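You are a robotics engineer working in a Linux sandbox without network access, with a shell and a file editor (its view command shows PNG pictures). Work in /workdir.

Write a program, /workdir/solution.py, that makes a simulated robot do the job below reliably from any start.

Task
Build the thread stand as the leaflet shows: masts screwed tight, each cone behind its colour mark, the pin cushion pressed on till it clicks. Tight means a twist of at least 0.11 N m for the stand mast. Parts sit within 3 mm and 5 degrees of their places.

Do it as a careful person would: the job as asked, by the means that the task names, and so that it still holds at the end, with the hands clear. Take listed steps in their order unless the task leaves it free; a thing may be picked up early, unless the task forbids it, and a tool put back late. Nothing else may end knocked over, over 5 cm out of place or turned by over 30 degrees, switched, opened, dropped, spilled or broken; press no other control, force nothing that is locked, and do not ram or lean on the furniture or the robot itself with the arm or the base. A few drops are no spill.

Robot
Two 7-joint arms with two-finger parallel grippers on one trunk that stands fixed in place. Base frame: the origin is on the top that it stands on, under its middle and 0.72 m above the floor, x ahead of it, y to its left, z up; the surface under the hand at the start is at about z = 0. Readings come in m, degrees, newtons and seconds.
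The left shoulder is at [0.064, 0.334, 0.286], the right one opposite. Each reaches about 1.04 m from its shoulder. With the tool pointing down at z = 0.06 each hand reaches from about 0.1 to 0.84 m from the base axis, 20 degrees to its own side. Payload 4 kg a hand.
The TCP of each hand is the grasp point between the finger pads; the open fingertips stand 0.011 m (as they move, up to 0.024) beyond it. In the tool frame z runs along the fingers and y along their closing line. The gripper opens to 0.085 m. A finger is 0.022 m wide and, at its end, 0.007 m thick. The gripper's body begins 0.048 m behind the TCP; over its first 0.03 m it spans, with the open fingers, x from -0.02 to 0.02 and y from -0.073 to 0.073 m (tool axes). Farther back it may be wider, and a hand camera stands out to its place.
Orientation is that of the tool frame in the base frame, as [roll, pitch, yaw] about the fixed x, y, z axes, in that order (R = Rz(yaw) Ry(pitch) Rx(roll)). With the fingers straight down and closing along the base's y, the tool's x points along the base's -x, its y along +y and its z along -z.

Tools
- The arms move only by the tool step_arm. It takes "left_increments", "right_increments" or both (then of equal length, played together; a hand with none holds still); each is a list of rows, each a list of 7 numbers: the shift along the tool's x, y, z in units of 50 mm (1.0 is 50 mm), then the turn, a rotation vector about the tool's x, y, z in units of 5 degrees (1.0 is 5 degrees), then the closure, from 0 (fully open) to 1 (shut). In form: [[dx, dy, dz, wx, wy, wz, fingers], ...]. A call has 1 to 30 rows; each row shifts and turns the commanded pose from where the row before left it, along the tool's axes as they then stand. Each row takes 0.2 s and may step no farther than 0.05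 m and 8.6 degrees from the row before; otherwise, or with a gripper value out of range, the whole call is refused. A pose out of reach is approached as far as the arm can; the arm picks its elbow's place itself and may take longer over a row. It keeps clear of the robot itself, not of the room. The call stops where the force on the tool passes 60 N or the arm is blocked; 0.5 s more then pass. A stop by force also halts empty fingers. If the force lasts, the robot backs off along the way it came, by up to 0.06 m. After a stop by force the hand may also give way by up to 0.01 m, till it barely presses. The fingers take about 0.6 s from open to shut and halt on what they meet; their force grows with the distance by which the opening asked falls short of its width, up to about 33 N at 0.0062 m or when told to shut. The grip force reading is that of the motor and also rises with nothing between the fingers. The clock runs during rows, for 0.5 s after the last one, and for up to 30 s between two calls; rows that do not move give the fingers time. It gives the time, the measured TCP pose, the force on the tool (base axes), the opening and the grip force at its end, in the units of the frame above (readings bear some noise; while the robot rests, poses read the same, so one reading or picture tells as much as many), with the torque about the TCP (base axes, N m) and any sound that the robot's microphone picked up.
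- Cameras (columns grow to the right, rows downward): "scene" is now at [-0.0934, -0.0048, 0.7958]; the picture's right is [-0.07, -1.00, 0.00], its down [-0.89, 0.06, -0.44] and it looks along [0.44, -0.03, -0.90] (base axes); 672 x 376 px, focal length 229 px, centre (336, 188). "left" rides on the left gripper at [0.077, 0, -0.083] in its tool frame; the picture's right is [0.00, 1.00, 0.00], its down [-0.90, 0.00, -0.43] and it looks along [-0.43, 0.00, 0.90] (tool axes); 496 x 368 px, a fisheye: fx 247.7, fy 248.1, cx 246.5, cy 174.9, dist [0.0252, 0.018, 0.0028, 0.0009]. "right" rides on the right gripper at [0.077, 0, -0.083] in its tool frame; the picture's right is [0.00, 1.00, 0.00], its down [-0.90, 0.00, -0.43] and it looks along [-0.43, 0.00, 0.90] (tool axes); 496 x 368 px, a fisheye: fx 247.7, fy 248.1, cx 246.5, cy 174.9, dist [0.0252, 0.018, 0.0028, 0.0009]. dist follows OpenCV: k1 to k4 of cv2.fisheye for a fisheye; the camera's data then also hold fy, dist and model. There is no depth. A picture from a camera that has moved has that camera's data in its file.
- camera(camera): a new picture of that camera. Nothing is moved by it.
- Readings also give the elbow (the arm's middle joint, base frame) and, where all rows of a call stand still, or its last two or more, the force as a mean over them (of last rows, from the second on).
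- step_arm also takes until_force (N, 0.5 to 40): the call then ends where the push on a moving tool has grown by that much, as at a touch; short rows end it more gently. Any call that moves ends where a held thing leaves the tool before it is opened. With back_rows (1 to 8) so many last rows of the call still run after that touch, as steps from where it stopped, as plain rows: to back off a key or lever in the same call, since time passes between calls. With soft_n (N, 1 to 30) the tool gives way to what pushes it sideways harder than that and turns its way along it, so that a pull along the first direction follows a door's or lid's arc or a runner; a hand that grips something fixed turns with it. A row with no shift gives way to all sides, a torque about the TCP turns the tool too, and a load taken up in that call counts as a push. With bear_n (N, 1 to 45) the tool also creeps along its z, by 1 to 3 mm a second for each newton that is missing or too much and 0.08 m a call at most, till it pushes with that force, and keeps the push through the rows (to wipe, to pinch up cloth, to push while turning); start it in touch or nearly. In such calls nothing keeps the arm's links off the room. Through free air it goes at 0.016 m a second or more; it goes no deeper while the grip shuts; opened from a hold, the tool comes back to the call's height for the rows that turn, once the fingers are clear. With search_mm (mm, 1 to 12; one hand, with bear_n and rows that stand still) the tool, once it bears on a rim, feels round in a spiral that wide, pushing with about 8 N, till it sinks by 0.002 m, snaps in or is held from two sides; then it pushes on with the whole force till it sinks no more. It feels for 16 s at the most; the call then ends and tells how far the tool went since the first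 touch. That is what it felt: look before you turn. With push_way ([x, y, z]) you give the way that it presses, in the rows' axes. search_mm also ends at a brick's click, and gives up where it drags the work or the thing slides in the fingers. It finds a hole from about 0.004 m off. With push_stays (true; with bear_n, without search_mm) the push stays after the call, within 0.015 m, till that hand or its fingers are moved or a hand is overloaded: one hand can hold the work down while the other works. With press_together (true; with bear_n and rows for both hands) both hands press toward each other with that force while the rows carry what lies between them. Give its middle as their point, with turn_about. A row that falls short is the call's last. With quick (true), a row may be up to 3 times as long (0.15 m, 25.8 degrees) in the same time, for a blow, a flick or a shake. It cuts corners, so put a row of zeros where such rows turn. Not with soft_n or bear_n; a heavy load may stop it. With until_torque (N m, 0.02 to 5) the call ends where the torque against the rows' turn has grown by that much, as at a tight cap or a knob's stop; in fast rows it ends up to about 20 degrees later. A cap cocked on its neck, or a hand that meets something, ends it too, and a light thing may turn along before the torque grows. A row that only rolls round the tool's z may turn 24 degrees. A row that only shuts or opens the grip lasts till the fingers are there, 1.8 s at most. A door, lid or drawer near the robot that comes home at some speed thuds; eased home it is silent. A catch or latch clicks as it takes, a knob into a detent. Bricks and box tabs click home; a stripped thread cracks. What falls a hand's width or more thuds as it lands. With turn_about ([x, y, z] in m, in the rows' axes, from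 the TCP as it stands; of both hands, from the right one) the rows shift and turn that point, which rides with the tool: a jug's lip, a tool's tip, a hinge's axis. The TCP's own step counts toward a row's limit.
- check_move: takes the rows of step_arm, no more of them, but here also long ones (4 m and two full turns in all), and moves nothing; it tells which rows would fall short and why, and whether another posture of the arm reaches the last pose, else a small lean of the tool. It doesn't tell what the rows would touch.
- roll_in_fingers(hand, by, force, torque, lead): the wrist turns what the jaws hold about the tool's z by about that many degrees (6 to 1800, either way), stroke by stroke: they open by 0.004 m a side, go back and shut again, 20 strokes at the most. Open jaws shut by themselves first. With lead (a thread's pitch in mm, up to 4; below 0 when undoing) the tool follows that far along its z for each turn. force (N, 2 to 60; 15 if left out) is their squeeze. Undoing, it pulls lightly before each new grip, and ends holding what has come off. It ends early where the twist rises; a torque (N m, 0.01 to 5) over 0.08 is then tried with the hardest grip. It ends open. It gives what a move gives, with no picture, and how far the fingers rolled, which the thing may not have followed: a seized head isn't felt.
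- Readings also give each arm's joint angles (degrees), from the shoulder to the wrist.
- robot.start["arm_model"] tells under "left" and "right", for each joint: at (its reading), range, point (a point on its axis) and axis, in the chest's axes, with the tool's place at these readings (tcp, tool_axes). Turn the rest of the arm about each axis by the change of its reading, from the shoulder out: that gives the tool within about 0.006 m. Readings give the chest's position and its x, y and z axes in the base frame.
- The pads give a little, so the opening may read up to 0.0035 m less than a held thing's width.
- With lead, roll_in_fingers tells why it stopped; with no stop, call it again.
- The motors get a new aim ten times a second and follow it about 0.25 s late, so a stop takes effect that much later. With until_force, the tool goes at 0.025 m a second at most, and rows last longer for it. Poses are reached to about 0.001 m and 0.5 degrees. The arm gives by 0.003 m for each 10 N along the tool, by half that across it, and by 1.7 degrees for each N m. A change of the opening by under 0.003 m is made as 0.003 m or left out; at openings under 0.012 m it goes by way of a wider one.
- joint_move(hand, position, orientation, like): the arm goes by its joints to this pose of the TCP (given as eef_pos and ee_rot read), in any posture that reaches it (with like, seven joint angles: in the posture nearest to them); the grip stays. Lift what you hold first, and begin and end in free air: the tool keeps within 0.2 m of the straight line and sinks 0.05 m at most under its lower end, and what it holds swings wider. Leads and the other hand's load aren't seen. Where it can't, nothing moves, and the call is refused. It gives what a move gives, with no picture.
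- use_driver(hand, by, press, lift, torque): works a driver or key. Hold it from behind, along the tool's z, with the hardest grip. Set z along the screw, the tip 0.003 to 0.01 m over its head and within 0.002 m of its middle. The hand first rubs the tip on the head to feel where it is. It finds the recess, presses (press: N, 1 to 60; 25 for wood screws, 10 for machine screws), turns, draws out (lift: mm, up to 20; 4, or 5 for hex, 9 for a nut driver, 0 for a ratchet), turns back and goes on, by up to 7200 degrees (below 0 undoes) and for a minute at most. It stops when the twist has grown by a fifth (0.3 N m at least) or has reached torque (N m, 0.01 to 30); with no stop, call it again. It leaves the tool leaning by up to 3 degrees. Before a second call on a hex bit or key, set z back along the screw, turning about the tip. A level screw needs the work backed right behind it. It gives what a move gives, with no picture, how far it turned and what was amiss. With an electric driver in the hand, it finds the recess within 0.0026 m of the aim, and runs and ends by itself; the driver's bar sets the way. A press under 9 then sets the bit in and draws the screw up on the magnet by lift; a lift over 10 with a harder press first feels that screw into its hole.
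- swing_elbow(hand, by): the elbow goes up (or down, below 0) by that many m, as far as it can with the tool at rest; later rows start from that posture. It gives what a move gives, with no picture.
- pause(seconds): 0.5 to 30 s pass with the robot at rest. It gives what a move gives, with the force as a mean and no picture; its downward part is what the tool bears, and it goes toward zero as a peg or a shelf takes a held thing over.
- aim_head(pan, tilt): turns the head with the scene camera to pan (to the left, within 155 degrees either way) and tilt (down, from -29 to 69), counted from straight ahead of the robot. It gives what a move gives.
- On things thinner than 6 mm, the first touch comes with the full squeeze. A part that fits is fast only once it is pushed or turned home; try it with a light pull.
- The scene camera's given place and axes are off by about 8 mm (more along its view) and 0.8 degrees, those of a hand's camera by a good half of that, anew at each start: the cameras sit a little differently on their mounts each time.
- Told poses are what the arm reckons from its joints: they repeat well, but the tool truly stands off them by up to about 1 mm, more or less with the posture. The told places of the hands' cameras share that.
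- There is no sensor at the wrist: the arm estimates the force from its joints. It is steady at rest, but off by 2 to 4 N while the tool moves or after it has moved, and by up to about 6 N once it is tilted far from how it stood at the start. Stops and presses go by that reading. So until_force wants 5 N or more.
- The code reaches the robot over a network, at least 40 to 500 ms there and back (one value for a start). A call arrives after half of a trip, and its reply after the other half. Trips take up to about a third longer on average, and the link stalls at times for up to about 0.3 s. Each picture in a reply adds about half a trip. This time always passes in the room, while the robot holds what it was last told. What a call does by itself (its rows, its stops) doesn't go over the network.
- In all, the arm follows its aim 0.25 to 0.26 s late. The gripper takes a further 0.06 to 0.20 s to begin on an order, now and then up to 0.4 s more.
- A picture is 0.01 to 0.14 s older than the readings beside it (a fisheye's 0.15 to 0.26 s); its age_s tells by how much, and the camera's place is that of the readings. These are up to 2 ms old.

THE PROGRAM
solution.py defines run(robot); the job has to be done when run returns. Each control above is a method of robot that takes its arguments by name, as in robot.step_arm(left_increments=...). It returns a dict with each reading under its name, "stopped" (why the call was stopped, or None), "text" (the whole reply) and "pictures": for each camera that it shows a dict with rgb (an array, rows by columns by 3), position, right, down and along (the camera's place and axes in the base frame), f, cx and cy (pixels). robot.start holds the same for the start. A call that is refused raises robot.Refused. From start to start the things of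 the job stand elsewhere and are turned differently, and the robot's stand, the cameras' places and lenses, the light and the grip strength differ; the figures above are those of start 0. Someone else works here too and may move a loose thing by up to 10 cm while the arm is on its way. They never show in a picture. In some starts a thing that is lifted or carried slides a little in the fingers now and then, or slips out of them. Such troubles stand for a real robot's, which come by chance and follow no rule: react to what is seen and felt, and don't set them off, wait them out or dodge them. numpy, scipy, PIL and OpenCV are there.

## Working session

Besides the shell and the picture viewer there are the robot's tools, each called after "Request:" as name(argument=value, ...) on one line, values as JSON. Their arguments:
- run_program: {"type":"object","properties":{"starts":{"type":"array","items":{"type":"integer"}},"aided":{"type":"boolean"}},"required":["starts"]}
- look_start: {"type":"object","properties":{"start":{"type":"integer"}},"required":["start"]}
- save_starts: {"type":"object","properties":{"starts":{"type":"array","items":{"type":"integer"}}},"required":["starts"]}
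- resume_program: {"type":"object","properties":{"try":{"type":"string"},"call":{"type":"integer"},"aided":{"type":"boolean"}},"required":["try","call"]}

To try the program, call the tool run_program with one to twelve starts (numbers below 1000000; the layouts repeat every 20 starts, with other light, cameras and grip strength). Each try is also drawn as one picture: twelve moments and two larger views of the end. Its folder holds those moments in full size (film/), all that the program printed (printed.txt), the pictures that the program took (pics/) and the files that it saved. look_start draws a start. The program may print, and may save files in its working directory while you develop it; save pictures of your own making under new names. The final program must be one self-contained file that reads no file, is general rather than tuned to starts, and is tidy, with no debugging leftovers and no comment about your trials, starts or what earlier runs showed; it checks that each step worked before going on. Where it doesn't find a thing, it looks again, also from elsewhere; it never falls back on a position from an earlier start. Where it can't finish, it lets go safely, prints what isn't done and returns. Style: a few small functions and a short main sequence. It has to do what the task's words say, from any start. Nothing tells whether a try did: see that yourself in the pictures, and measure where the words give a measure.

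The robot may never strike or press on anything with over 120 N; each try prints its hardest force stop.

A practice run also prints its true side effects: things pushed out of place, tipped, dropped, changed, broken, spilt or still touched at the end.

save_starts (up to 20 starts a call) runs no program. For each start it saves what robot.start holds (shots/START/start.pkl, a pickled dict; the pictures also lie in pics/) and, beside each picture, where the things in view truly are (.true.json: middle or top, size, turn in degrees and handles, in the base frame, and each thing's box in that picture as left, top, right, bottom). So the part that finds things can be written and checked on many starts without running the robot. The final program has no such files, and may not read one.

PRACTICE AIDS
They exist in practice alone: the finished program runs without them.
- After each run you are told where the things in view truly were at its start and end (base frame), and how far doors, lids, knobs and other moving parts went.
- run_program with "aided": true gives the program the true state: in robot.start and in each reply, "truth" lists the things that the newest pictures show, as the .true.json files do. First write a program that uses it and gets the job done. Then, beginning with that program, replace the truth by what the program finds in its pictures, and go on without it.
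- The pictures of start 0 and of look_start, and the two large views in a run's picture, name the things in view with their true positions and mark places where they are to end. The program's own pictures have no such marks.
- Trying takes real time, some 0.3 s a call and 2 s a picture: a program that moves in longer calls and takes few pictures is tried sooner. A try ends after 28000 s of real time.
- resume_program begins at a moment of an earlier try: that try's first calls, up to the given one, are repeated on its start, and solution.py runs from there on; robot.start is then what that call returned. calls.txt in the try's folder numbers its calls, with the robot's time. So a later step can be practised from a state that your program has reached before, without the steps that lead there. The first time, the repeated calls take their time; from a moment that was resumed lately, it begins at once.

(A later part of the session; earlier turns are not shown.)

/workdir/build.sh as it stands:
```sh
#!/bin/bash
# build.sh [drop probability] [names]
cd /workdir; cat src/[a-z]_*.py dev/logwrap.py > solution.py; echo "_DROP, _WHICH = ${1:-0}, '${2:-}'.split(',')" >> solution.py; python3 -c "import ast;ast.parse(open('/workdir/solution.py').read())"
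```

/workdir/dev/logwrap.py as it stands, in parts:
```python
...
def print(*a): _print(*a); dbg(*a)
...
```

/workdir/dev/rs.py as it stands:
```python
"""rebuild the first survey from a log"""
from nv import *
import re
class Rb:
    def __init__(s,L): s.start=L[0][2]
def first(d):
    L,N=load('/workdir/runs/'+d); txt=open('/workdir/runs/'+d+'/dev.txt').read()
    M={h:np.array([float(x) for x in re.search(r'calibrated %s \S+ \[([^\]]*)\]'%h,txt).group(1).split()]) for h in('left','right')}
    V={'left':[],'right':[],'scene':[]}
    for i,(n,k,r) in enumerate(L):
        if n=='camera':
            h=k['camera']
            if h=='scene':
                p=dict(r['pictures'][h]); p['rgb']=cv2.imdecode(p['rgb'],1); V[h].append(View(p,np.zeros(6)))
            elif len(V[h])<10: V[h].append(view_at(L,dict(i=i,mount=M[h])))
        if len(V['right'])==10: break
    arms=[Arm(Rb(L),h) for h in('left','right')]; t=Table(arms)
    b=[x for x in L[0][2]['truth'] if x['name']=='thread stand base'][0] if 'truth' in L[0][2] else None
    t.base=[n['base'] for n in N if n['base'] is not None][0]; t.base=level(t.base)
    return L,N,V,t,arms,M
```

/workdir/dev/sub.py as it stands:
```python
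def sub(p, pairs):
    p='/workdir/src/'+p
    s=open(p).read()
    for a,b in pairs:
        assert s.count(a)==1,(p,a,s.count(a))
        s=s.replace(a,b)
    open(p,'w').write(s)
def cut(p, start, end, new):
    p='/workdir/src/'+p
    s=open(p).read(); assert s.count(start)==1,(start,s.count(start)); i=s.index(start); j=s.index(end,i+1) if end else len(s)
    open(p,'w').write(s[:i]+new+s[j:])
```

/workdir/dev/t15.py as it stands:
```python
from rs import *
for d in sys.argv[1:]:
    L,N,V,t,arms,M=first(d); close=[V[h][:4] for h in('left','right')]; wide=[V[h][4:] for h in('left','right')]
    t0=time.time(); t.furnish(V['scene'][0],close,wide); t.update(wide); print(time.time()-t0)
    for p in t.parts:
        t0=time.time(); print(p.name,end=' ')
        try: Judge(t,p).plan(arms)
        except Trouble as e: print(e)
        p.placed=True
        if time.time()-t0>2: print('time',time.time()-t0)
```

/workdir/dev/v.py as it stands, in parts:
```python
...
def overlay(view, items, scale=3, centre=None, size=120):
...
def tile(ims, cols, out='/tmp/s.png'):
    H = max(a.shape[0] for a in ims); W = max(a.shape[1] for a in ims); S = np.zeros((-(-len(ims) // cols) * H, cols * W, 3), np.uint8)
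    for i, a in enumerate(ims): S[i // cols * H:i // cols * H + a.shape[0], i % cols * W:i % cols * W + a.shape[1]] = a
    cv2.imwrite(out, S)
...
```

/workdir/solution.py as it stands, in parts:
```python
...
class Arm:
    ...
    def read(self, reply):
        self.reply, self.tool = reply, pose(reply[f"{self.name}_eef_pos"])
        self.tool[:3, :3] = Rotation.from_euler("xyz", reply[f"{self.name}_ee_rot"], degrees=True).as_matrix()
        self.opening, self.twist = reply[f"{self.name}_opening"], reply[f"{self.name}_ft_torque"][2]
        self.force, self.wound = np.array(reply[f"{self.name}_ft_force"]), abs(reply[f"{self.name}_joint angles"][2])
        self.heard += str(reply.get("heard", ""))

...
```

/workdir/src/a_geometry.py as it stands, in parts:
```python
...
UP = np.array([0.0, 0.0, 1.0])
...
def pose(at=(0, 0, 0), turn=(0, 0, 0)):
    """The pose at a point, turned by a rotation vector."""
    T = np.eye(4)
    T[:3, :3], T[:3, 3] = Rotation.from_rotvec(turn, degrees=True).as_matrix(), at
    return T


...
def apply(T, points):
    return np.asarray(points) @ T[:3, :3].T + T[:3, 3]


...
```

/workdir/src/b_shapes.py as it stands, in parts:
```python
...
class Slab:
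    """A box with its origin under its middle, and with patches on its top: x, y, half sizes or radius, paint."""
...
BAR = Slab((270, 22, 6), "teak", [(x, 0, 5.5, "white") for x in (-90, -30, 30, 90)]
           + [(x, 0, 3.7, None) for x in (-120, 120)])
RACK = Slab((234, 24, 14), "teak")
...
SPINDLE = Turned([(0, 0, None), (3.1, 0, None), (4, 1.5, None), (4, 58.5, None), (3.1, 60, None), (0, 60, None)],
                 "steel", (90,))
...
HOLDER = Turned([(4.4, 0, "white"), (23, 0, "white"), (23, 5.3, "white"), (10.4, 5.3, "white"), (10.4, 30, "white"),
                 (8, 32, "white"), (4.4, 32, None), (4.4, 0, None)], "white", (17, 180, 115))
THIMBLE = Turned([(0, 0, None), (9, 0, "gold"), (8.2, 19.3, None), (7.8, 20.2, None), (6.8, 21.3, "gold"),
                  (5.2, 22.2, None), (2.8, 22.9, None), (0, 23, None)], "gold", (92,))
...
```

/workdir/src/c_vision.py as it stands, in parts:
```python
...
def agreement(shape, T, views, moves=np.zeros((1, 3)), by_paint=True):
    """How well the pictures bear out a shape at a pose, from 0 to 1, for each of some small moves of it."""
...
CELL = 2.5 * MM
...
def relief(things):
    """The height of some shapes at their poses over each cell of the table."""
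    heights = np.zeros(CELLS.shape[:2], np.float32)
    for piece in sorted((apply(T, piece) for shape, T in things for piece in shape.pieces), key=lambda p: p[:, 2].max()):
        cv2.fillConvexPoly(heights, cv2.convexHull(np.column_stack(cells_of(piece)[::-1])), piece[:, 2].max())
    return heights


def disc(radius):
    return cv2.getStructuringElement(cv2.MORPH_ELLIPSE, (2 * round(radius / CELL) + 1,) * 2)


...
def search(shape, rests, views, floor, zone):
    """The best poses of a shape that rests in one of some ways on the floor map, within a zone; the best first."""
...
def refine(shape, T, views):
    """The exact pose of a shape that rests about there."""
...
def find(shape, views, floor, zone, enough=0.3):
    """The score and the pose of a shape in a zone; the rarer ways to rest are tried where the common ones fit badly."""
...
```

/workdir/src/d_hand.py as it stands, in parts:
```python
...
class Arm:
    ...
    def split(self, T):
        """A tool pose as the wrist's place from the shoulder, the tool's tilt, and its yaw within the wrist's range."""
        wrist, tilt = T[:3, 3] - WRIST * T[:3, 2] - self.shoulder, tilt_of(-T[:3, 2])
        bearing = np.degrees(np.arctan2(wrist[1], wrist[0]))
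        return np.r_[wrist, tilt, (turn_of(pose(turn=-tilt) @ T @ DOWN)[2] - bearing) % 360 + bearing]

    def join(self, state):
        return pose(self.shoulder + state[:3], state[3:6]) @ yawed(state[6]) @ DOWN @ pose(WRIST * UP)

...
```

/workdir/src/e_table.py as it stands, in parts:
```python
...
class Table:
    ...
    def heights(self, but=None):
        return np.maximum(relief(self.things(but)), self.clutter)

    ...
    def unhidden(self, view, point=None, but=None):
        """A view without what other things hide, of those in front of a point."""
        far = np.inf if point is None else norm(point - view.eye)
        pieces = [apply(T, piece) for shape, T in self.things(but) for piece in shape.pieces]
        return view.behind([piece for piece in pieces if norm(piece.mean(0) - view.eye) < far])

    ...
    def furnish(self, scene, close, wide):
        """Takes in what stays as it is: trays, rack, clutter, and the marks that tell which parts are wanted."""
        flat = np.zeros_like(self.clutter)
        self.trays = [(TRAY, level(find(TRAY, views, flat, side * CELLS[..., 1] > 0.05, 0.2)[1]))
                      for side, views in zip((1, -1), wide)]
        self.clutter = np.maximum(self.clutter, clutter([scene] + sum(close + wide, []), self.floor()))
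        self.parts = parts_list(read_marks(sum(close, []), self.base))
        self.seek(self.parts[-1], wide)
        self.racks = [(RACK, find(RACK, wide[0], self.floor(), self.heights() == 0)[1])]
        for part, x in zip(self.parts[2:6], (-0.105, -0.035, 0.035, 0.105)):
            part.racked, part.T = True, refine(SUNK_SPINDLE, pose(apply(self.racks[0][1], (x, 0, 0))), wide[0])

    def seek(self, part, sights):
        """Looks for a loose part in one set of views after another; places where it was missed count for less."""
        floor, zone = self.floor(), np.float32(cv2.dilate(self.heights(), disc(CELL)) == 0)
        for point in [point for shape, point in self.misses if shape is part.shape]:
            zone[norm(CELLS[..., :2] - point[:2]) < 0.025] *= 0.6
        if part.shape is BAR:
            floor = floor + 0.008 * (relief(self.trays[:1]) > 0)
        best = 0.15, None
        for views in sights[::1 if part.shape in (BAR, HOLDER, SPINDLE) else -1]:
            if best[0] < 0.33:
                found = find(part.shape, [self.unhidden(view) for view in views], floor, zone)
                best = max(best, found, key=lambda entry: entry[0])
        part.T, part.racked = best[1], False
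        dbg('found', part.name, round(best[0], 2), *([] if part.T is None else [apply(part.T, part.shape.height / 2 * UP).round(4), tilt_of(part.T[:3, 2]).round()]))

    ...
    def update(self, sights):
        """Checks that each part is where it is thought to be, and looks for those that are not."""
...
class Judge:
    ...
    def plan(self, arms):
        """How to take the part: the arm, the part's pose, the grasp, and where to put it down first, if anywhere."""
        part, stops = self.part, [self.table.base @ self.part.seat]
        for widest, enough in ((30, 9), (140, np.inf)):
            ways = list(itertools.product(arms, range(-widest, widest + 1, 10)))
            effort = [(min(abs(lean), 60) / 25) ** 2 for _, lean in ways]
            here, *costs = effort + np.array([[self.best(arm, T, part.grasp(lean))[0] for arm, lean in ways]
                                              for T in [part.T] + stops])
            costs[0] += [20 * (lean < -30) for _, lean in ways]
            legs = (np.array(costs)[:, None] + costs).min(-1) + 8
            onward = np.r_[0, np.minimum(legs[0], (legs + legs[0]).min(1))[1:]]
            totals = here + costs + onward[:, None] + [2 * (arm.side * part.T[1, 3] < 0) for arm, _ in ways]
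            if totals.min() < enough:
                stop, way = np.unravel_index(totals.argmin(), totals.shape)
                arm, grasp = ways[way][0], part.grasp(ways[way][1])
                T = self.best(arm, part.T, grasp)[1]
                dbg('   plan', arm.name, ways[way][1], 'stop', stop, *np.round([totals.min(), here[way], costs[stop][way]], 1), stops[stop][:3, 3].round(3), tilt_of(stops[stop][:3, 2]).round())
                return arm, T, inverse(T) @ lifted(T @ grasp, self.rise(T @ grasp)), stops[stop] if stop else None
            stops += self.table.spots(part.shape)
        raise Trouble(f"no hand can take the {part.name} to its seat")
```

View /tmp/s.png

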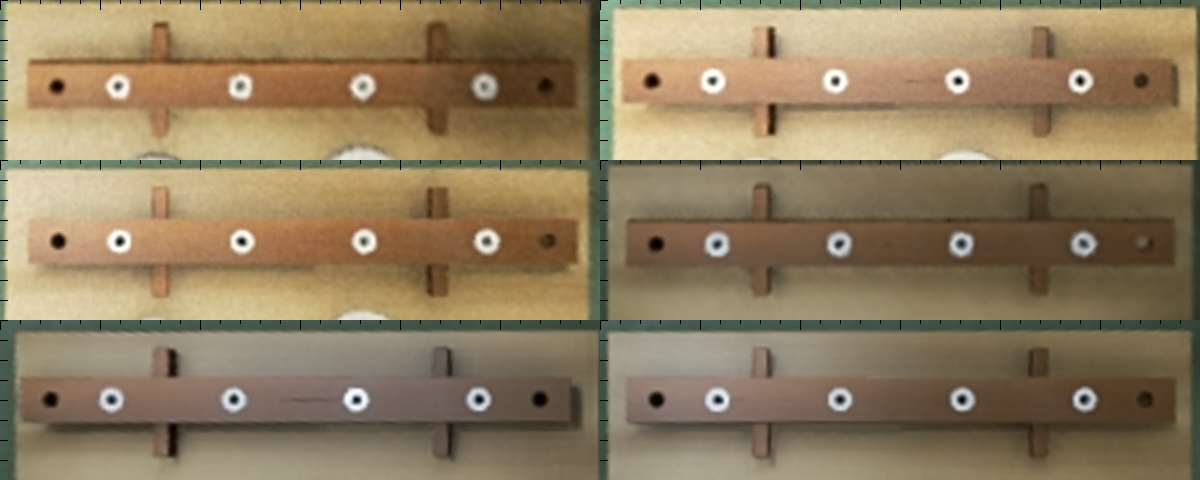

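```bash
cd /workdir/dev; python3 - <<'E'
from sub import *
sub('b_shapes.py',[('''TRAY = ''','''BLOCK = Slab((8, 54, 8), "teak")
TRAY = ''')])
sub('e_table.py',[
('''        self.racks = [(RACK, find(RACK, wide[0], self.floor(), self.heights() == 0)[1])]
''','''        self.racks = [(RACK, find(RACK, wide[0], self.floor(), self.heights() == 0)[1])]
        if self.parts[-1].T is not None:
            self.racks += [(BLOCK, self.parts[-1].T @ pose((x, 0, -BLOCK.height))) for x in (-0.07, 0.07)]
'''),
('''        if part.shape is BAR:
            floor = floor + 0.008 * (relief(self.trays[:1]) > 0)
        best = 0.15, None
        for views in sights[::1 if part.shape in (BAR, HOLDER, SPINDLE) else -1]:
            if best[0] < 0.33:
                found = find(part.shape, [self.unhidden(view) for view in views], floor, zone)
                best = max(best, found, key=lambda entry: entry[0])
''','''        best = 0.15, None
        for views in sights[::1 if part.shape in (BAR, HOLDER, SPINDLE) else -1]:
            if best[0] < 0.33:
                views = [self.unhidden(view) for view in views]
                best = max(best, *[find(part.shape, views, floor + lift, zone) for lift in {0, BLOCK.height * (part.shape is BAR)}],
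                           key=lambda entry: entry[0])
'''),
('''[20 * (lean < -30) for _, lean in ways]''','''[min(lean / 10 + 2, 0) ** 2 for _, lean in ways]'''),
('''[2 * (arm.side * part.T[1, 3] < 0) for arm, _ in ways]''','''[max(-15 * arm.side * part.T[1, 3], 0) for arm, _ in ways]'''),
])
E
OMP_NUM_THREADS=1 python3 t15.py 013_start10 | grep -v still | grep -E "thimble|holder|bar|time|^[0-9]"
```

```text
found guide bar 0.55 [0.32 0.24 0.02] [0. 0. 0.]
found cone holder 0.56 [0.36 0.3  0.02] [0. 0. 0.]
found cone holder 0.55 [0.25 0.3  0.02] [ 0. -0.  0.]
found cone holder 0.54 [0.46 0.35 0.02] [0. 0. 0.]
found cone holder 0.51 [0.16 0.41 0.02] [ -0. -14.   0.]
found thimble 0.31 [ 0.38 -0.26  0.02] [ 0. -0.  0.]
54.82136678695679
cone holder    plan left -20 stop 0 2.7 1.3 1.4 [0.17 0.05 0.02] [0. 0. 0.]
cone holder    plan left -20 stop 0 3.9 2.5 1.3 [0.25 0.04 0.02] [0. 0. 0.]
cone holder    plan left 0 stop 0 1.4 0.9 0.5 [0.32 0.02 0.02] [0. 0. 0.]
cone holder    plan left -40 stop 0 12.4 4.5 7.9 [0.39 0.01 0.02] [0. 0. 0.]
time 7.157862424850464
thimble no hand can take the thimble to its seat
time 7.150315999984741
guide bar    plan left -10 stop 0 0.8 0.5 0.2 [0.29 0.09 0.15] [0. 0. 0.]
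```

```bash
cd /workdir/dev; cat > t17.py <<'E'
from rs import *
L,N,V,t,arms,M=first('013_start10'); close=[V[h][:4] for h in('left','right')]; wide=[V[h][4:] for h in('left','right')]
t.furnish(V['scene'][0],close,wide); t.update(wide); p=t.parts[10]; F=p.T; p.T=None
vs=[t.unhidden(v) for v in wide[1]]
fl=t.floor(); zone=np.float32(cv2.dilate(t.heights(),disc(CELL))==0)
for rests in THIMBLE.rests:
    for s,T in search(THIMBLE,rests,vs,fl,zone)[:4]:
        R=refine(THIMBLE,T,vs); print(round(s,2),apply(T,0.0115*UP),agreement(THIMBLE,R,vs),agreement(THIMBLE,R,vs,by_paint=False))
tile([overlay(v,[(THIMBLE,F)],3,F[:3,3],70) for v in vs],6)
E
OMP_NUM_THREADS=1 python3 t17.py | grep -v -E "still|found"
```

```text
0.34 [ 0.38 -0.27  0.02] [0.31] [0.36]
0.31 [ 0.38 -0.33  0.02] [0.33] [0.4]
0.22 [ 0.46 -0.32  0.02] [0.24] [0.29]
0.21 [ 0.37 -0.4   0.01] [0.24] [0.39]
0.36 [ 0.38 -0.33  0.02] [0.35] [0.41]
0.36 [ 0.38 -0.33  0.02] [0.32] [0.38]
0.35 [ 0.37 -0.4   0.01] [0.36] [0.52]
0.34 [ 0.38 -0.33  0.02] [0.32] [0.37]
```

View /tmp/s.png

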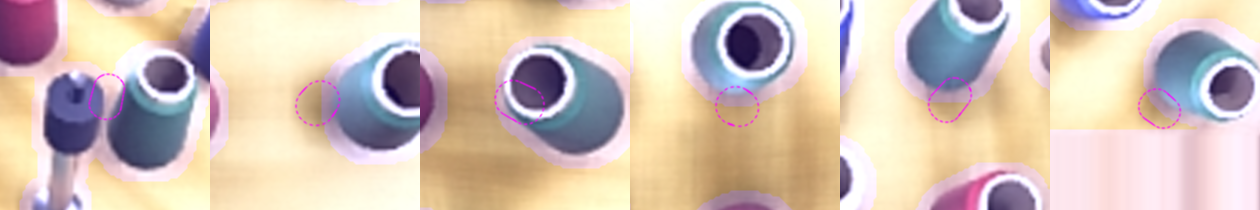

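```bash
cd /workdir; ls runs/010_start21 runs/011_start4 runs/012_start4| head -40; cat dev/data.py; head -c 1500 runs/010_start21/printed.txt; tail -40 runs/010_start21/solution.py | head -5; cat dev/t6.py
```

```text
runs/010_start21:
calls.txt
film
film.png
log.pkl
pics
printed.txt
solution.py

runs/011_start4:
calls.txt
dev.txt
film
film.png
log.pkl
notes.pkl
pics
printed.txt
solution.py

runs/012_start4:
calls.txt
dev.txt
film
film.png
log.pkl
notes.pkl
pics
printed.txt
solution.py
import pickle, glob, cv2, numpy as np
def log(path):
    L = pickle.load(open(path + '/log.pkl', 'rb'))
    for _, _, r in L:
        if isinstance(r, dict) and r.get('pictures'):
            for c in r['pictures'].values(): c['rgb'] = cv2.imdecode(c['rgb'], 1)
    return L
def truth(L):
    T = {}
    for _, _, r in L:
        if isinstance(r, dict):
            for t in r.get('truth', []):
                if not any(t['name'] == k[0] and np.linalg.norm(np.subtract(t['centre'], k[1])) < 0.005 for k in T): T[(t['name'], tuple(t['centre']))] = t
    return list(T.values())
SURV = sorted(glob.glob('/workdir/runs/009_*') + glob.glob('/workdir/runs/010_*'))
   #1 joint_move left t=4.3 [0.3294, 0.4596, 0.3301] [-179.8, 0.0, -45.1] F[1.3, 0.2, -1.9] T[0.03, -0.08, 0.01] o=0.0853 g=0.0 j=[-17, -2, 9, 104, 0, 78, 71] {'position': [0.33, 0.46, 0.33], 'orientation': [180.0, 0.0, -45.000000000000014]}   (2.8s)
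      like [-25.  -2.   0. 104.   0.  78.  70.]
   #2 joint_move right t=8.7 [0.3299, -0.4601, 0.3303] [-179.9, 0.1, 45.1] F[2.9, -1.2, 0.5] T[0.28, 0.57, -0.05] o=0.0853 g=0.0 j=[-34, -1, -7, 103, 0, 78, 71] {'position': [0.33, -0.46, 0.33], 'orientation': [180.0, 0.0, 45.000000000000014]}   (2.8s)
      like [-25.  -2.   0. 104.  -0.  78.  70.]
   #3 aim_head  [] (1.1s)
   #4 camera scene  (0.5s)
   #5 camera left  (1.3s)
   #6 step_arm left t=11.8 [0.4203, 0.3794, 0.2794] [-179.8, -0.1, 0.0] F[-0.2, 1.2, -0.6] T[-0.24, -0.12, -0.02] o=0.0853 g=0.1 j=[-6, 9, 3, 101, 0, 69, 8] {'left_increments': 6}   (1.3s)
      err [ 0.3 -0.6 -0.6] [ 0.2 -0.1  0. ] ideal [ -7.   9.   0. 102.   0.  69.   7.] elbow off [-0.001 -0.    -0.001]
   #7 camera left  (0.8s)
   #8 step_arm left t=13.3 [0.2799, 0.2999, 0.28] [-179.9, -0.1, -0.1] F[1.6, 1.2, -1.7] T[-0.19, 0.2, -0.11] o=0.0853 g=0.0 j=[1, -10, -5, 120, -1, 69, -6] {'left_increments': 4}   (1.1s)
      err [-0.1 -0.1  0. ] [ 0.1 -0.1 -0.1] ideal [  9. -10.   0. 121.  -0.  69.  -9.] elbow off [-0.002 -0.009  0.   ]
   #9 camera left  (0.6s)
   #10 step_arm left t=16.4 [0.26, 0.3005, 0.2599] [-179.8, 0.0, -90.1] F[1.9, 0.4, -0.8] T[-0.14, 0.04, 0.06] o=0.0853 g=0.0 j=[15, -12, 6, 126, 1, 66        for yaw, z in ((0, 0.22), (70, 0.12), (140, 0.2), (210, 0.12)):
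            try: a.look(o, yaw * s, z if z > 0.15 else 0.19)
            except robot.Refused as e: print(e)
        a.go(*park(a))
        a.read(robot.swing_elbow(hand=a.name, by=0.2))
from v import *
SH={'spindle':SPINDLE,'cone holder':HOLDER,'twist cone':CONES['red'],'thimble':THIMBLE,'stand mast':MAST,'pin cushion':CUSHION,'thread guide bar':BAR,'thread stand base':BASE}
try: S=pickle.load(open('/tmp/surv.pkl','rb'))
except: S={}
ims=[]
for d in SURV:
    L = log(d); T = truth(L); V = views_of(L); t=time.time()
    b = truepose([t for t in T if t['name'] == 'thread stand base'][0], BASE)
    zone=(CELLS[...,0]>0.1)&(CELLS[...,0]<0.5)&(abs(CELLS[...,1])<0.35); flat=np.zeros(zone.shape)
    g=search(BASE,sum(BASE.rests,[]),[V[0]],flat,zone)[0][1]
    out=[];trays=[];mounts={}
    for h,s in (('left',1),('right',-1)):
        vs=[v for v in V if v.name==h]
        sc,B=calibrate(vs[-4:],g); mounts[h]=vs[0].mount.copy()
        st,P=find(TRAY,vs[:6],flat,s*CELLS[...,1]>0.05,0.1); trays.append((TRAY,P))
        out+=[round(sc,2),(B-b)[:2,3]*1e3,turn_of(inverse(b)@B)[2].round(1),'tray',round(st,2),P[:3,3]*1e3,turn_of(P)[2].round(1)]
    floor=relief(trays+[(BASE,B)]); c=clutter(V,floor)
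    print(d[-2:],*out,round(time.time()-t),flush=True)
    S[d]=dict(mounts=mounts,floor=floor,clutter=c,base=B,trays=[P for _,P in trays])
    ims.append(cv2.applyColorMap(np.uint8(np.sqrt((floor+c)/0.3)*255)[::-1,::-1],cv2.COLORMAP_TURBO))
pickle.dump(S,open('/tmp/surv.pkl','wb')); tile(ims,3)
```

```bash
cd /workdir; cat > dev/names.py <<'E'
"""undefined globals, unused globals, unknown attributes"""
import sys, dis, builtins, types, re, ast
src=open(sys.argv[1] if len(sys.argv)>1 else '/workdir/solution.py').read(); ns={}
code=compile(src,'s','exec'); exec(code,ns); used=set()
def walk(c):
    for i in dis.get_instructions(c):
        if i.opname in('LOAD_GLOBAL','LOAD_NAME'):
            used.add(i.argval)
            if i.opname=='LOAD_GLOBAL' and i.argval not in ns and not hasattr(builtins,i.argval) and not i.argval.startswith('_'): print('undefined',i.argval,c.co_name)
    for k in c.co_consts:
        if isinstance(k,types.CodeType): walk(k)
walk(code); print('unused',[n for n in ns if n not in used and not n.startswith('_')])
t=ast.parse(src); defs={n.name for n in ast.walk(t) if isinstance(n,ast.FunctionDef)}|{n.attr for n in ast.walk(t) if isinstance(n,ast.Attribute) and isinstance(n.ctx,ast.Store)}
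loads={(n.attr) for n in ast.walk(t) if isinstance(n,ast.Attribute) and isinstance(n.ctx,ast.Load)}
for n in ast.walk(t):
    if isinstance(n,ast.Attribute) and isinstance(n.value,ast.Name) and n.value.id in('self','arm','part','table','judge','builder','view','shape') and n.attr not in defs: print('attr?',n.value.id,n.attr,n.lineno)
print('never read',[d for d in defs if d not in loads and d not in used and not d.startswith('_')])
E
./build.sh 0.6; python3 dev/names.py; rm -f dev.txt
```

```text
unused []
never read ['half', 'call']
```

Request:
run_program(starts=[0,17], aided=true)

```text
start 0: the program ran to its end; ended at 2510 s after 944 calls; force stops 0; side effects: none; picture: runs/015_start0/film.png
truly, at the start (base frame, m): thread stand base middle [0.275, -0.197, 0.018], turned -177.0 degrees; spindle middle [0.22, 0.245, 0.038], turned 90.0 degrees; cone holder middle [0.198, 0.189, 0.024], turned 165.0 degrees; twist cone middle [0.355, -0.49, 0.041], turned 90.0 degrees; spindle middle [0.29, 0.245, 0.038], turned 90.0 degrees; cone holder middle [0.292, 0.144, 0.024], turned -9.0 degrees; twist cone middle [0.425, -0.41, 0.041], turned 162.0 degrees; spindle middle [0.36, 0.245, 0.038], turned 90.0 degrees; cone holder middle [0.363, 0.172, 0.024], turned 90.0 degrees; twist cone middle [0.435, -0.49, 0.041], turned 90.0 degrees; spindle middle [0.43, 0.245, 0.038], turned 90.0 degrees; cone holder middle [0.466, 0.186, 0.024], turned -131.0 degrees; twist cone middle [0.355, -0.415, 0.041], turned 90.0 degrees; thread guide bar middle [0.325, 0.087, 0.019], turned 0.0 degrees; thimble middle [0.225, -0.487, 0.02], turned 14.0 degrees; stand mast middle [0.435, -0.345, 0.077], turned 90.0 degrees
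truly, at the end (base frame, m): thread stand base middle [0.275, -0.197, 0.018], turned -177.0 degrees; spindle middle [0.313, 0.033, 0.009], turned 11.0 degrees; cone holder middle [0.198, 0.189, 0.024], turned 165.0 degrees; twist cone middle [0.355, -0.49, 0.041], turned 90.0 degrees; spindle middle [0.29, 0.245, 0.038], turned 90.0 degrees; cone holder middle [0.292, 0.144, 0.024], turned -9.0 degrees; twist cone middle [0.425, -0.41, 0.041], turned 162.0 degrees; spindle middle [0.36, 0.245, 0.038], turned 90.0 degrees; cone holder middle [0.363, 0.172, 0.024], turned 90.0 degrees; twist cone middle [0.435, -0.49, 0.041], turned 90.0 degrees; spindle middle [0.43, 0.245, 0.038], turned 90.0 degrees; cone holder middle [0.466, 0.186, 0.024], turned -131.0 degrees; twist cone middle [0.355, -0.415, 0.041], turned 90.0 degrees; thread guide bar middle [0.325, 0.087, 0.019], turned 0.0 degrees; thimble middle [0.225, -0.487, 0.02], turned 14.0 degrees; stand mast middle [0.158, -0.263, 0.089], turned -167.0 degrees
Trouble: the left arm cannot reach where it should go
Trouble: the left arm cannot reach where it should go
Trouble: the left arm cannot reach where it should go
Trouble: the left arm cannot reach where it should go
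Trouble: the spindle has slipped out of the fingers
Trouble: the fingers missed the spindle
Trouble: the fingers missed the spindle
Trouble: the fingers missed the spindle
Trouble: the spindle is not where it was seen
Trouble: the spindle is not where it was seen
Trouble: no hand has room over the spindle
Not done: spindle, spindle, spindle, spindle, cone holder, cone holder, cone holder, cone holder, thimble, pin cushion, blue cone, red cone, cream cone, green cone, guide bar

start 17: the program ran to its end; ended at 2954 s after 1384 calls; force stops 0; side effects: none; picture: runs/015_start17/film.png
truly, at the start (base frame, m): thread stand base middle [0.253, 0.02, 0.018], turned 37.0 degrees; spindle middle [0.22, 0.395, 0.038], turned 90.0 degrees; cone holder middle [0.164, 0.301, 0.022], turned -47.0 degrees; twist cone middle [0.355, -0.34, 0.041], turned 90.0 degrees; spindle middle [0.29, 0.395, 0.038], turned 90.0 degrees; cone holder middle [0.283, 0.296, 0.024], turned -31.0 degrees; twist cone middle [0.435, -0.265, 0.041], turned 90.0 degrees; spindle middle [0.36, 0.395, 0.038], turned 90.0 degrees; cone holder middle [0.363, 0.322, 0.024], turned 90.0 degrees; twist cone middle [0.435, -0.34, 0.041], turned 90.0 degrees; spindle middle [0.43, 0.395, 0.038], turned 90.0 degrees; cone holder middle [0.456, 0.335, 0.024], turned -16.0 degrees; twist cone middle [0.355, -0.265, 0.041], turned 90.0 degrees; thread guide bar middle [0.325, 0.237, 0.019], turned 0.0 degrees; thimble middle [0.293, -0.355, 0.02], turned -42.0 degrees; stand mast middle [0.435, -0.195, 0.077], turned 90.0 degrees
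truly, at the end (base frame, m): thread stand base middle [0.254, 0.02, 0.018], turned 37.0 degrees; cone holder middle [0.34, 0.084, 0.036], turned -72.0 degrees; twist cone middle [0.169, -0.044, 0.058], turned 119.0 degrees; spindle middle [0.208, 0.056, 0.024], turned 32.0 degrees; cone holder middle [0.225, 0.0, 0.036], turned -42.0 degrees; twist cone middle [0.226, 0.001, 0.058], turned 15.0 degrees; cone holder middle [0.169, -0.044, 0.036], turned 97.0 degrees; twist cone middle [0.28, 0.042, 0.058], turned 112.0 degrees; spindle middle [0.341, 0.085, 0.036], turned 50.0 degrees; cone holder middle [0.281, 0.042, 0.036], turned 115.0 degrees; twist cone middle [0.319, 0.037, 0.041], turned -174.0 degrees; thread guide bar middle [0.325, 0.237, 0.019], turned 0.0 degrees; thimble middle [0.347, 0.016, 0.032], turned -95.0 degrees; stand mast middle [0.122, -0.003, 0.089], turned 107.0 degrees; stand mast middle [0.314, 0.14, 0.089], turned 134.0 degrees; pin cushion middle [0.231, -0.069, 0.035], turned -103.0 degrees
Trouble: the mast has slipped out of the fingers
Trouble: the spindle has slipped out of the fingers
Trouble: the cone holder has slipped out of the fingers
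Trouble: the cone holder has slipped out of the fingers
Trouble: the pin cushion has slipped out of the fingers
Trouble: the blue cone has slipped out of the fingers
Trouble: the red cone has slipped out of the fingers
Trouble: the red cone does not go on its seat
Trouble: the green cone has slipped out of the fingers
Trouble: no hand can take the green cone to its seat
Trouble: no hand can take the green cone to its seat
Trouble: no hand can take the green cone to its seat
Trouble: no hand can take the green cone to its seat
Trouble: no hand can take the green cone to its seat
Trouble: no hand can take the green cone to its seat
Not done: green cone, guide bar
```

```bash
cd /workdir; cat > dev/sum.py <<'E'
"""one line per part"""
import sys,re
for d in sys.argv[1:]:
    print('#####',d); line=''
    for l in open('/workdir/runs/'+d+'/dev.txt'):
        l=l.rstrip(); w=l.split()
        if l.startswith('   #') or not w or w[0] in('option','align','base','still'): continue
        l=re.sub(r'\s+',' ',l).replace('[ ','[').replace(' ]',']').replace('. ',' ').replace('.]',']')
        if w[0]=='==': print(line); line=l[3:]+':'; name=l[3:].strip()
        elif w[0]=='stroke': line+=' %d'%round(100*float(w[2]))
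        elif w[0]=='plan': line+=' <%s %s%s %s>'%(w[1][0],w[2],' via '+w[4] if w[4]!='0' else '',w[5])
        elif w[0]=='sharpen': line+=' S'+l.split(name)[1].split(']')[0]+']'+(l[l.rindex('['):] if ',' in l else '')
        elif w[0] in('insert','groped'): line+=' '+w[0][0].upper()+re.search(r'short (\S+)',l).group(1)
        elif w[0]=='check': line+=' C'+l.split(name)[1].split(']')[0]+']'
        elif w[0]=='screw': line+=' screw %s %s %.1f'%(w[1],w[2],float(w[3]))
        elif w[0]=='press': line+=' P%s'%(l.split(']')[0].split()[-1])+('!' if 'snap' in l else '')
        elif w[0]=='found' and line=='' : print(' '.join(l.split('[')[0].split()[1:]),end='; ')
        elif w[0]=='calibrated': print(*w[1:3],end='; ')
        else: line+='\n  '+l if line else ''; print(l[:60]) if not line else None
    print(line)
E
python3 dev/sum.py 015_start0 015_start17 | uniq | cut -c1-240
```

```text
##### 015_start0
left 0.8; right 0.78; guide bar 0.62; cone holder 0.53; cone holder 0.52; cone holder 0.52; cone holder 0.51; blue cone 0.53; red cone 0.45; cream cone 0.46; green cone 0.48; pin cushion 0.51; mast 0.42; mast 0.37; thimble 0.55; 
mast: <r 0 0.4> S 0.62 [0.3 0.1 -0.1] I1.0 C 0.59 [-0.4 -0.6 -0.2] screw right 120 1.6 C 0.53 [-0.5 -0.6 -0.3] 0 -4 -27 -2 -12 1 -7 -5 3 3 -2 19 33 16 22 C 0.58 [-0.4 0.5 -1.9]
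mast: <r -20 2.3> S 0.48 [0.9 -0.1 -0.2] I1.3 C 0.55 [-0.2 -0.5 0.4] screw left 60 10.1
  Trouble: the left arm cannot reach where it should go
mast: screw left 60 27.9
  Trouble: the left arm cannot reach where it should go
mast: screw left 60 39.9
  Trouble: the left arm cannot reach where it should go
mast: screw left 60 51.9
  Trouble: the left arm cannot reach where it should go
mast: screw left 60 63.8 C 0.51 [-0.4 -0.4 0.3] 1 -1 -2 -3 -1 -3 0 21 -7 4 -4 -3 -2 10 -5 -2 -3 -17 -2 7 -18 -12 0 17 -2 -11 26 12 19 C 0.55 [-0.3 -0.2 -0.8]
spindle: <l -20 3.5> S 0.4 [-0.6 0.3 -0]
  Trouble: the spindle has slipped out of the fingers
  found spindle 0.34 [0.3216 -0.153 0.0245] [-23 81 0]
spindle: S 0.28 [2.5 -2.1 0][np.float64(0.28), np.float64(0.21)] <l -50 via 1 22.6> S 0.28 [-3.4 0.7 0]
  Trouble: the fingers missed the spindle
spindle: S 0.32 [3.2 -0.5 0][np.float64(0.32), np.float64(0.28)] <l -50 via 1 33.5> S 0.28 [-3.2 0.5 0]
  Trouble: the fingers missed the spindle
spindle: S 0.31 [3.1 -0.7 -0][np.float64(0.31), np.float64(0.29)] <l 90 via 23 36.0> S 0.27 [-1.3 -1 -0]
  Trouble: the fingers missed the spindle
spindle: S 0.3 [1.4 1.4 0][np.float64(0.3), np.float64(0.29)] <l -120 via 23 38.2> S 0.14 [-8.1 -0 0]
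  Trouble: the spindle is not where it was seen
  found spindle 0.3 [0.2259 -0.1667 0.0229] [8 -85 0]
spindle: S 0.39 [-1.9 0.2 0][np.float64(0.39), np.float64(0.38)] <l 40 17.5> S 0.13 [-0.7 1.7 -0.8]
  Trouble: the spindle is not where it was seen
  found spindle 0.29 [0.4022 0.3369 0.0039] [-1 -90 0]
spindle:
  Trouble: no hand has room over the spindle
  Not done: spindle, spindle, spindle, spindle, cone holder, cone holder, cone holder, cone holder, thimble, pin cushion, blue cone, red cone, cream cone, green cone, guide bar
##### 015_start17
left 0.75; right 0.76; guide bar 0.6; cone holder 0.57; cone holder 0.55; cone holder 0.53; cone holder 0.52; blue cone 0.57; red cone 0.58; cream cone 0.47; green cone 0.59; pin cushion 0.62; mast 0.49; mast 0.48; thimble 0.45; 
mast: <r -10 0.8> S 0.58 [-0.6 -0.4 -0] I1.0 C 0.57 [-0.3 0.1 0.7] screw right 90 7.2 C 0.58 [-0.5 -0.3 0.4] -8 -2 -12 -6 -5 7 7 7 0 -12 7 0 -4 -1 -3 19 30 23 11 C 0.54 [-0.5 0.2 -0.6]
mast: <r 0 0.5> S 0.66 [-0.3 -0.6 0]
  Trouble: the mast has slipped out of the fingers
  found mast 0.44 [0.3192 0.0879 0.0894] [0 -0 0]
mast: <l 0 0.3> S 0.54 [1.5 0.4 -0.1] I1.4 C 0.56 [-0.1 0.3 0.3] screw left 120 1.6 C 0.59 [-0.3 0.3 0.4] 1 -4 4 -4 -4 5 -6 2 -4 -2 1 25 35 9 27 C 0.55 [-0.2 0.6 -0.5]
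spindle: <l -20 2.7> S 0.53 [0.4 -0.3 -0] I0.3 C 0.6 [0.4 -0.1 0.1]
spindle: <l -10 1.7> S 0.66 [0.1 -1 -0.1]
  Trouble: the spindle has slipped out of the fingers
spindle:
spindle: <l -10 1.4> S 0.65 [0.4 0 -0.1] I0.1 C 0.58 [-0.3 -0.2 -0.4]
spindle: <l -20 2.6> S 0.61 [-0.3 0 -0.1] I-0.2 C 0.7 [0.2 0.1 -0.4]
cone holder: <l -20 2.3> S 0.73 [0.3 -0.4 -0.1] I0.7 C 0.6 [0.8 -0 0.6]
cone holder: <l -20 2.9> S 0.72 [0.5 0 0] I0.7 C 0.69 [1.2 0.2 0.6]
cone holder: <l -10 1.2> S 0.71 [-0 0.3 0.3]
  Trouble: the cone holder has slipped out of the fingers
  found cone holder 0.51 [0.4252 0.2784 0.0257] [0 -0 0]
cone holder: <l -20 5.7> S 0.73 [0.3 1.4 -0.4] I1.3 C 0.52 [-1 -0 0.5]
cone holder: <r -30 11.4> S 0.69 [-1 -1.2 0.7]
  Trouble: the cone holder has slipped out of the fingers
  found cone holder 0.5 [0.2259 0.1913 0.023] [18 -1 0]
cone holder: <l -20 5.9> S 0.7 [-0.7 -0.2 -0.4] I0.6 C 0.51 [0.4 -0.3 0.6]
thimble: <r -10 3.1> S 0.81 [-0.7 -1 0.1] I-1.2 C 0.83 [1.5 -1 0.5]
pin cushion: <r -20 3.4> S 0.68 [0.7 0.8 -0]
  Trouble: the pin cushion has slipped out of the fingers
  found pin cushion 0.61 [0.2385 -0.1665 0.0227] [0 0 0]
pin cushion: <r -10 2.8> S 0.68 [0.3 -0.6 0.1] I0.2 C 0.73 [0.5 -0.6 0.7] P7.4 P11.7! C 0.79 [-0.1 -0 0.8]
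blue cone: <r -10 2.6> S 0.76 [-1.4 0.5 -0.2]
  Trouble: the blue cone has slipped out of the fingers
  found blue cone 0.62 [0.2949 -0.2026 0.0419] [0 -0 0]
blue cone: <r -10 2.0> S 0.77 [-1.3 -0.4 -0.2] I0.7 C 0.74 [0 0.7 0.3]
red cone: <r -10 1.7> S 0.64 [-0.7 -1.3 0]
  Trouble: the red cone has slipped out of the fingers
  found red cone 0.17 [0.2895 -0.088 0.02] [48 81 0]
red cone: S 0.42 [-8.6 -0.5 1.7][np.float64(0.42), np.float64(0.27)] <r 50 via 31 23.7> S 0.33 [-0.9 1.3 2.8] <l -10 1.9> S 0.42 [11.7 -15.1 0] I27.2 I27.4 G24.5 I23.7 G11.7
  Trouble: the red cone does not go on its seat
  found cone holder 0.66 [0.2132 -0.0004 0.0376] [0 -0 0]
cone holder: <r -10 2.0> S 0.71 [-0.8 -0.7 -0.1] I0.8 C 0.71 [-0.5 0.6 0.4]
red cone: <r -10 0.9> S 0.71 [-2.5 9 -0.1] I-0.2 C 0.73 [-0.4 0.4 -0.6]
cream cone: <r -10 0.7> S 0.62 [-1 -1.2 0] I-1.4 C 0.66 [1 -0.1 -0.4]
green cone: <r -20 2.5> S 0.65 [-0.4 -1.3 0]
  Trouble: the green cone has slipped out of the fingers
  found green cone 0.34 [0.3186 0.0357 0.04] [94 -4 0]
green cone: S 0.51 [-2.8 -0.2 -0][np.float64(0.51), np.float64(0.32)]
  Trouble: no hand can take the green cone to its seat
green cone: S 0.55 [5 -0 0][np.float64(0.55), np.float64(0.31)]
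  Trouble: no hand can take the green cone to its seat
green cone: S 0.52 [-3.4 0.4 -0.1][np.float64(0.52), np.float64(0.33)]
  Trouble: no hand can take the green cone to its seat
green cone: S 0.52 [0.6 1.3 5.9][np.float64(0.52), np.float64(0.29)]
  Trouble: no hand can take the green cone to its seat
green cone: S 0.57 [0.8 -0.8 0.2][np.float64(0.57), np.float64(0.25)]
  Trouble: no hand can take the green cone to its seat
green cone: S 0.53 [-0.7 0.4 -0][np.float64(0.53), np.float64(0.27)]
  Trouble: no hand can take the green cone to its seat
  Not done: green cone, guide bar
```

View /workdir/runs/015_start17/film.png

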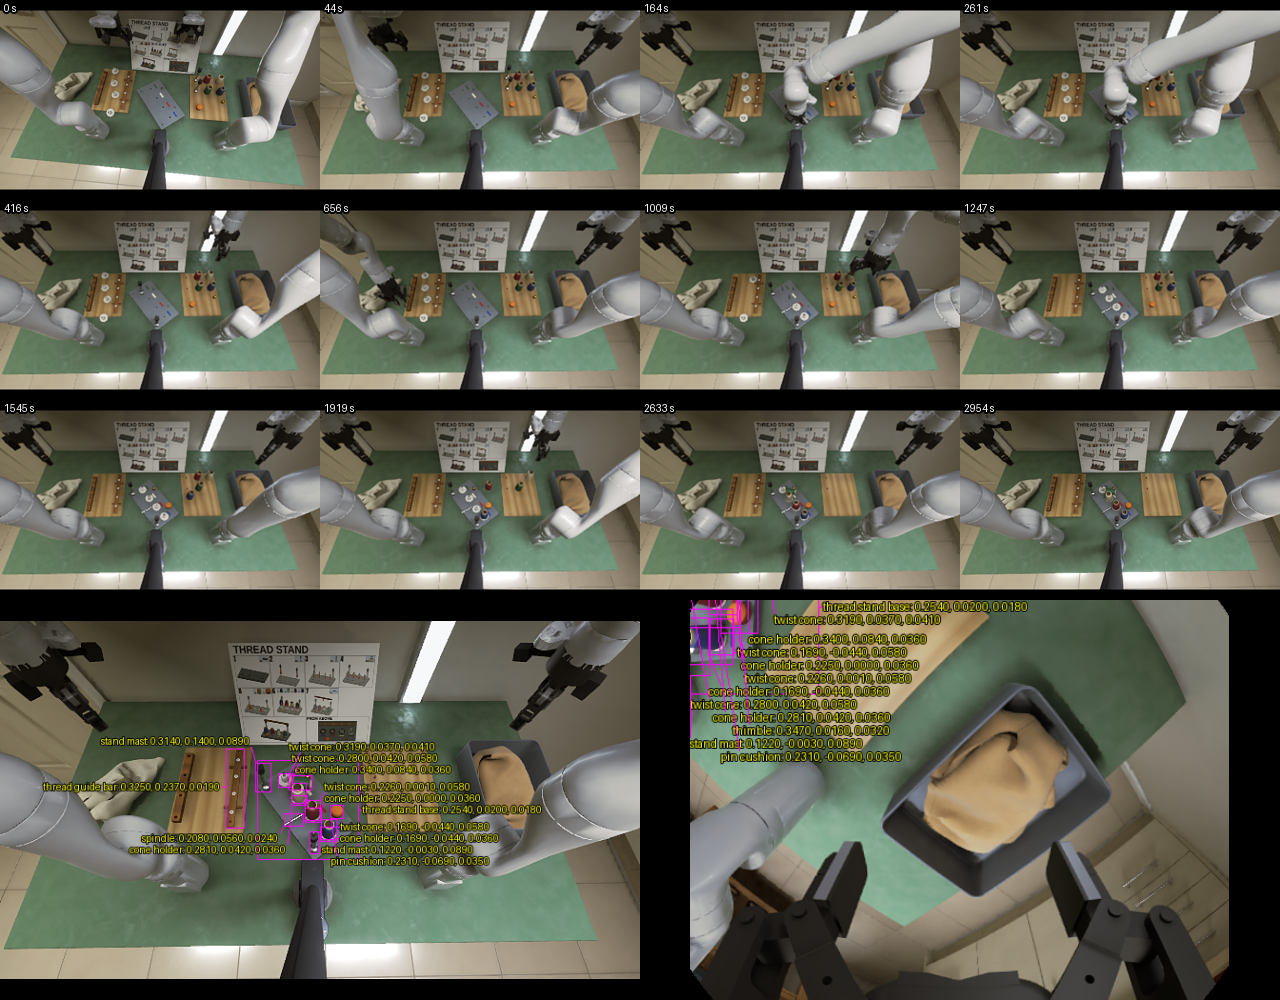

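```bash
cd /workdir; grep -n -B3 -A1 "cannot reach" runs/015_start0/dev.txt | cut -c1-620 | head -30
```

```text
197-   #136 step_arm left t=407.5 [0.1585, -0.2572, 0.2171] [-179.9, -0.2, 51.8] F[-0.4, 0.9, -2.2] T[-0.19, 0.06, 0.25] o=0.0405 g=0.0 j=[69, 46, -26, 58, 19, 80, -143] {'left_increments': 30}  ['left hand out of reach, approached as far as the arm can: row 28 (row 28: the arm would meet the other arm; short by 0.006 m and 1.0 degrees)'] (4.5s)
198-   #137 step_arm left t=414.4 [0.3286, 0.4607, 0.3267] [179.7, 0.0, -44.8] F[-0.8, -0.1, -1.4] T[0.01, -0.28, 0.17] o=0.0405 g=0.1 j=[-22, -1, 4, 104, 0, 77, 71] {'left_increments': 29}   (4.2s)
199-   #138 step_arm left t=421.1 [0.1588, -0.2595, 0.2164] [180.0, 0.1, 52.3] F[-1.0, 0.1, -1.5] T[-0.05, -0.29, -0.02] o=0.0405 g=0.0 j=[72, 45, -20, 58, 15, 79, -141] {'left_increments': 30}  ['left hand out of reach, approached as far as the arm can: row 28 (row 28: the arm would meet the other arm; short by 0.004 m and 1.0 degrees)'] (4.2s)
200:Trouble: the left arm cannot reach where it should go
201-   #139 step_arm left t=422.4 [0.1592, -0.2591, 0.2166] [180.0, 0.2, 52.3] F[-1.0, 0.3, -1.3] T[-0.09, -0.3, -0.01] o=0.0555 g=0.1 j=[71, 45, -20, 58, 15, 79, -141] {'left_increments': 1}   (0.8s)
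--
269-   #188 step_arm left t=538.6 [0.158, -0.2564, 0.2188] [-179.8, 0.2, 51.9] F[-0.5, 0.1, -1.5] T[0.04, -0.19, 0.36] o=0.0396 g=0.1 j=[69, 46, -27, 58, 19, 80, -143] {'left_increments': 30}  ['left hand out of reach, approached as far as the arm can: row 27 (row 27: the arm would meet the other arm; short by 0.007 m and 1.0 degrees)'] (4.7s)
270-   #189 step_arm left t=545.5 [0.3308, 0.4602, 0.33] [-179.8, 0.0, -45.0] F[-0.1, 0.4, -1.7] T[-0.07, -0.16, 0.25] o=0.0396 g=0.1 j=[-25, -1, 0, 103, 0, 78, 71] {'left_increments': 29}   (4.6s)
271-   #190 step_arm left t=552.1 [0.1588, -0.2565, 0.2171] [180.0, -0.1, 51.6] F[-0.5, 1.2, -2.4] T[-0.03, -0.01, 0.38] o=0.0396 g=0.0 j=[71, 45, -22, 58, 16, 79, -141] {'left_increments': 30}  ['left hand out of reach, approached as far as the arm can: row 28 (row 28: the arm would meet the other arm; short by 0.007 m and 1.0 degrees)'] (4.9s)
272:Trouble: the left arm cannot reach where it should go
273-   #191 step_arm left t=553.4 [0.1592, -0.2559, 0.2178] [179.8, 0.1, 51.7] F[-0.9, 0.6, -1.5] T[-0.06, -0.34, 0.45] o=0.0549 g=0.1 j=[71, 45, -22, 59, 16, 79, -141] {'left_increments': 1}   (1.0s)
--
341-   #240 step_arm left t=670.0 [0.1599, -0.255, 0.2157] [-179.8, -0.3, 51.5] F[0.4, 1.6, -2.2] T[-0.14, 0.09, 0.15] o=0.0399 g=0.1 j=[68, 46, -30, 58, 21, 80, -144] {'left_increments': 30}  ['left hand out of reach, approached as far as the arm can: row 28 (row 28: the arm would meet the other arm; short by 0.009 m and 1.0 degrees)'] (4.5s)
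342-   #241 step_arm left t=676.9 [0.329, 0.4611, 0.327] [179.7, -0.1, -44.8] F[-0.1, 0.7, -0.9] T[-0.05, -0.16, 0.31] o=0.0396 g=0.1 j=[-35, -1, -8, 104, 0, 77, 71] {'left_increments': 29}   (4.4s)
343-   #242 step_arm left t=683.7 [0.158, -0.2535, 0.2171] [179.9, 0.1, 51.3] F[-0.4, 1.8, -1.4] T[-0.29, -0.22, 0.26] o=0.0399 g=0.1 j=[69, 45, -26, 60, 19, 79, -143] {'left_increments': 30}  ['left hand out of reach, approached as far as the arm can: row 28 (row 28: the arm would meet the other arm; short by 0.01 m and 1.0 degrees)'] (4.6s)
344:Trouble: the left arm cannot reach where it should go
345-   #243 step_arm left t=685.2 [0.1583, -0.2531, 0.2172] [179.9, 0.1, 51.2] F[-0.4, 1.8, -1.5] T[-0.28, -0.21, 0.27] o=0.0549 g=0.1 j=[69, 45, -26, 60, 19, 79, -143] {'left_increments': 1}   (0.9s)
--
438-   #317 step_arm left t=871.6 [0.1592, -0.2554, 0.2193] [-179.9, 0.0, 51.3] F[0.2, 0.9, -1.1] T[-0.14, 0.01, 0.14] o=0.0396 g=0.1 j=[67, 46, -30, 58, 21, 80, -144] {'left_increments': 30}  ['left hand out of reach, approached as far as the arm can: row 27 (row 27: the arm would meet the other arm; short by 0.009 m and 1.0 degrees)'] (4.4s)
439-   #318 step_arm left t=878.4 [0.3266, 0.4609, 0.3279] [-179.8, -0.1, -44.8] F[1.1, 0.4, -0.4] T[-0.01, 0.09, 0.15] o=0.0396 g=0.0 j=[-34, -1, -7, 104, 0, 77, 72] {'left_increments': 29}   (3.9s)
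440-   #319 step_arm left t=885.1 [0.1587, -0.2561, 0.2191] [-179.8, 0.2, 51.7] F[-0.1, -0.2, -1.5] T[-0.02, -0.16, 0.07] o=0.0396 g=0.0 j=[70, 45, -23, 58, 16, 79, -142] {'left_increments': 30}  ['left hand out of reach, approached as far as the arm can: row 27 (row 27: the arm would meet the other arm; short by 0.007 m and 1.0 degrees)'] (4.0s)
441:Trouble: the left arm cannot reach where it should go
442-   #320 step_arm left t=886.4 [0.159, -0.2557, 0.2193] [-179.9, 0.3, 51.7] F[-0.1, -0.1, -1.6] T[-0.02, -0.15, 0.07] o=0.0549 g=0.0 j=[70, 45, -23, 58, 16, 79, -142] {'left_increments': 1}   (0.8s)
```

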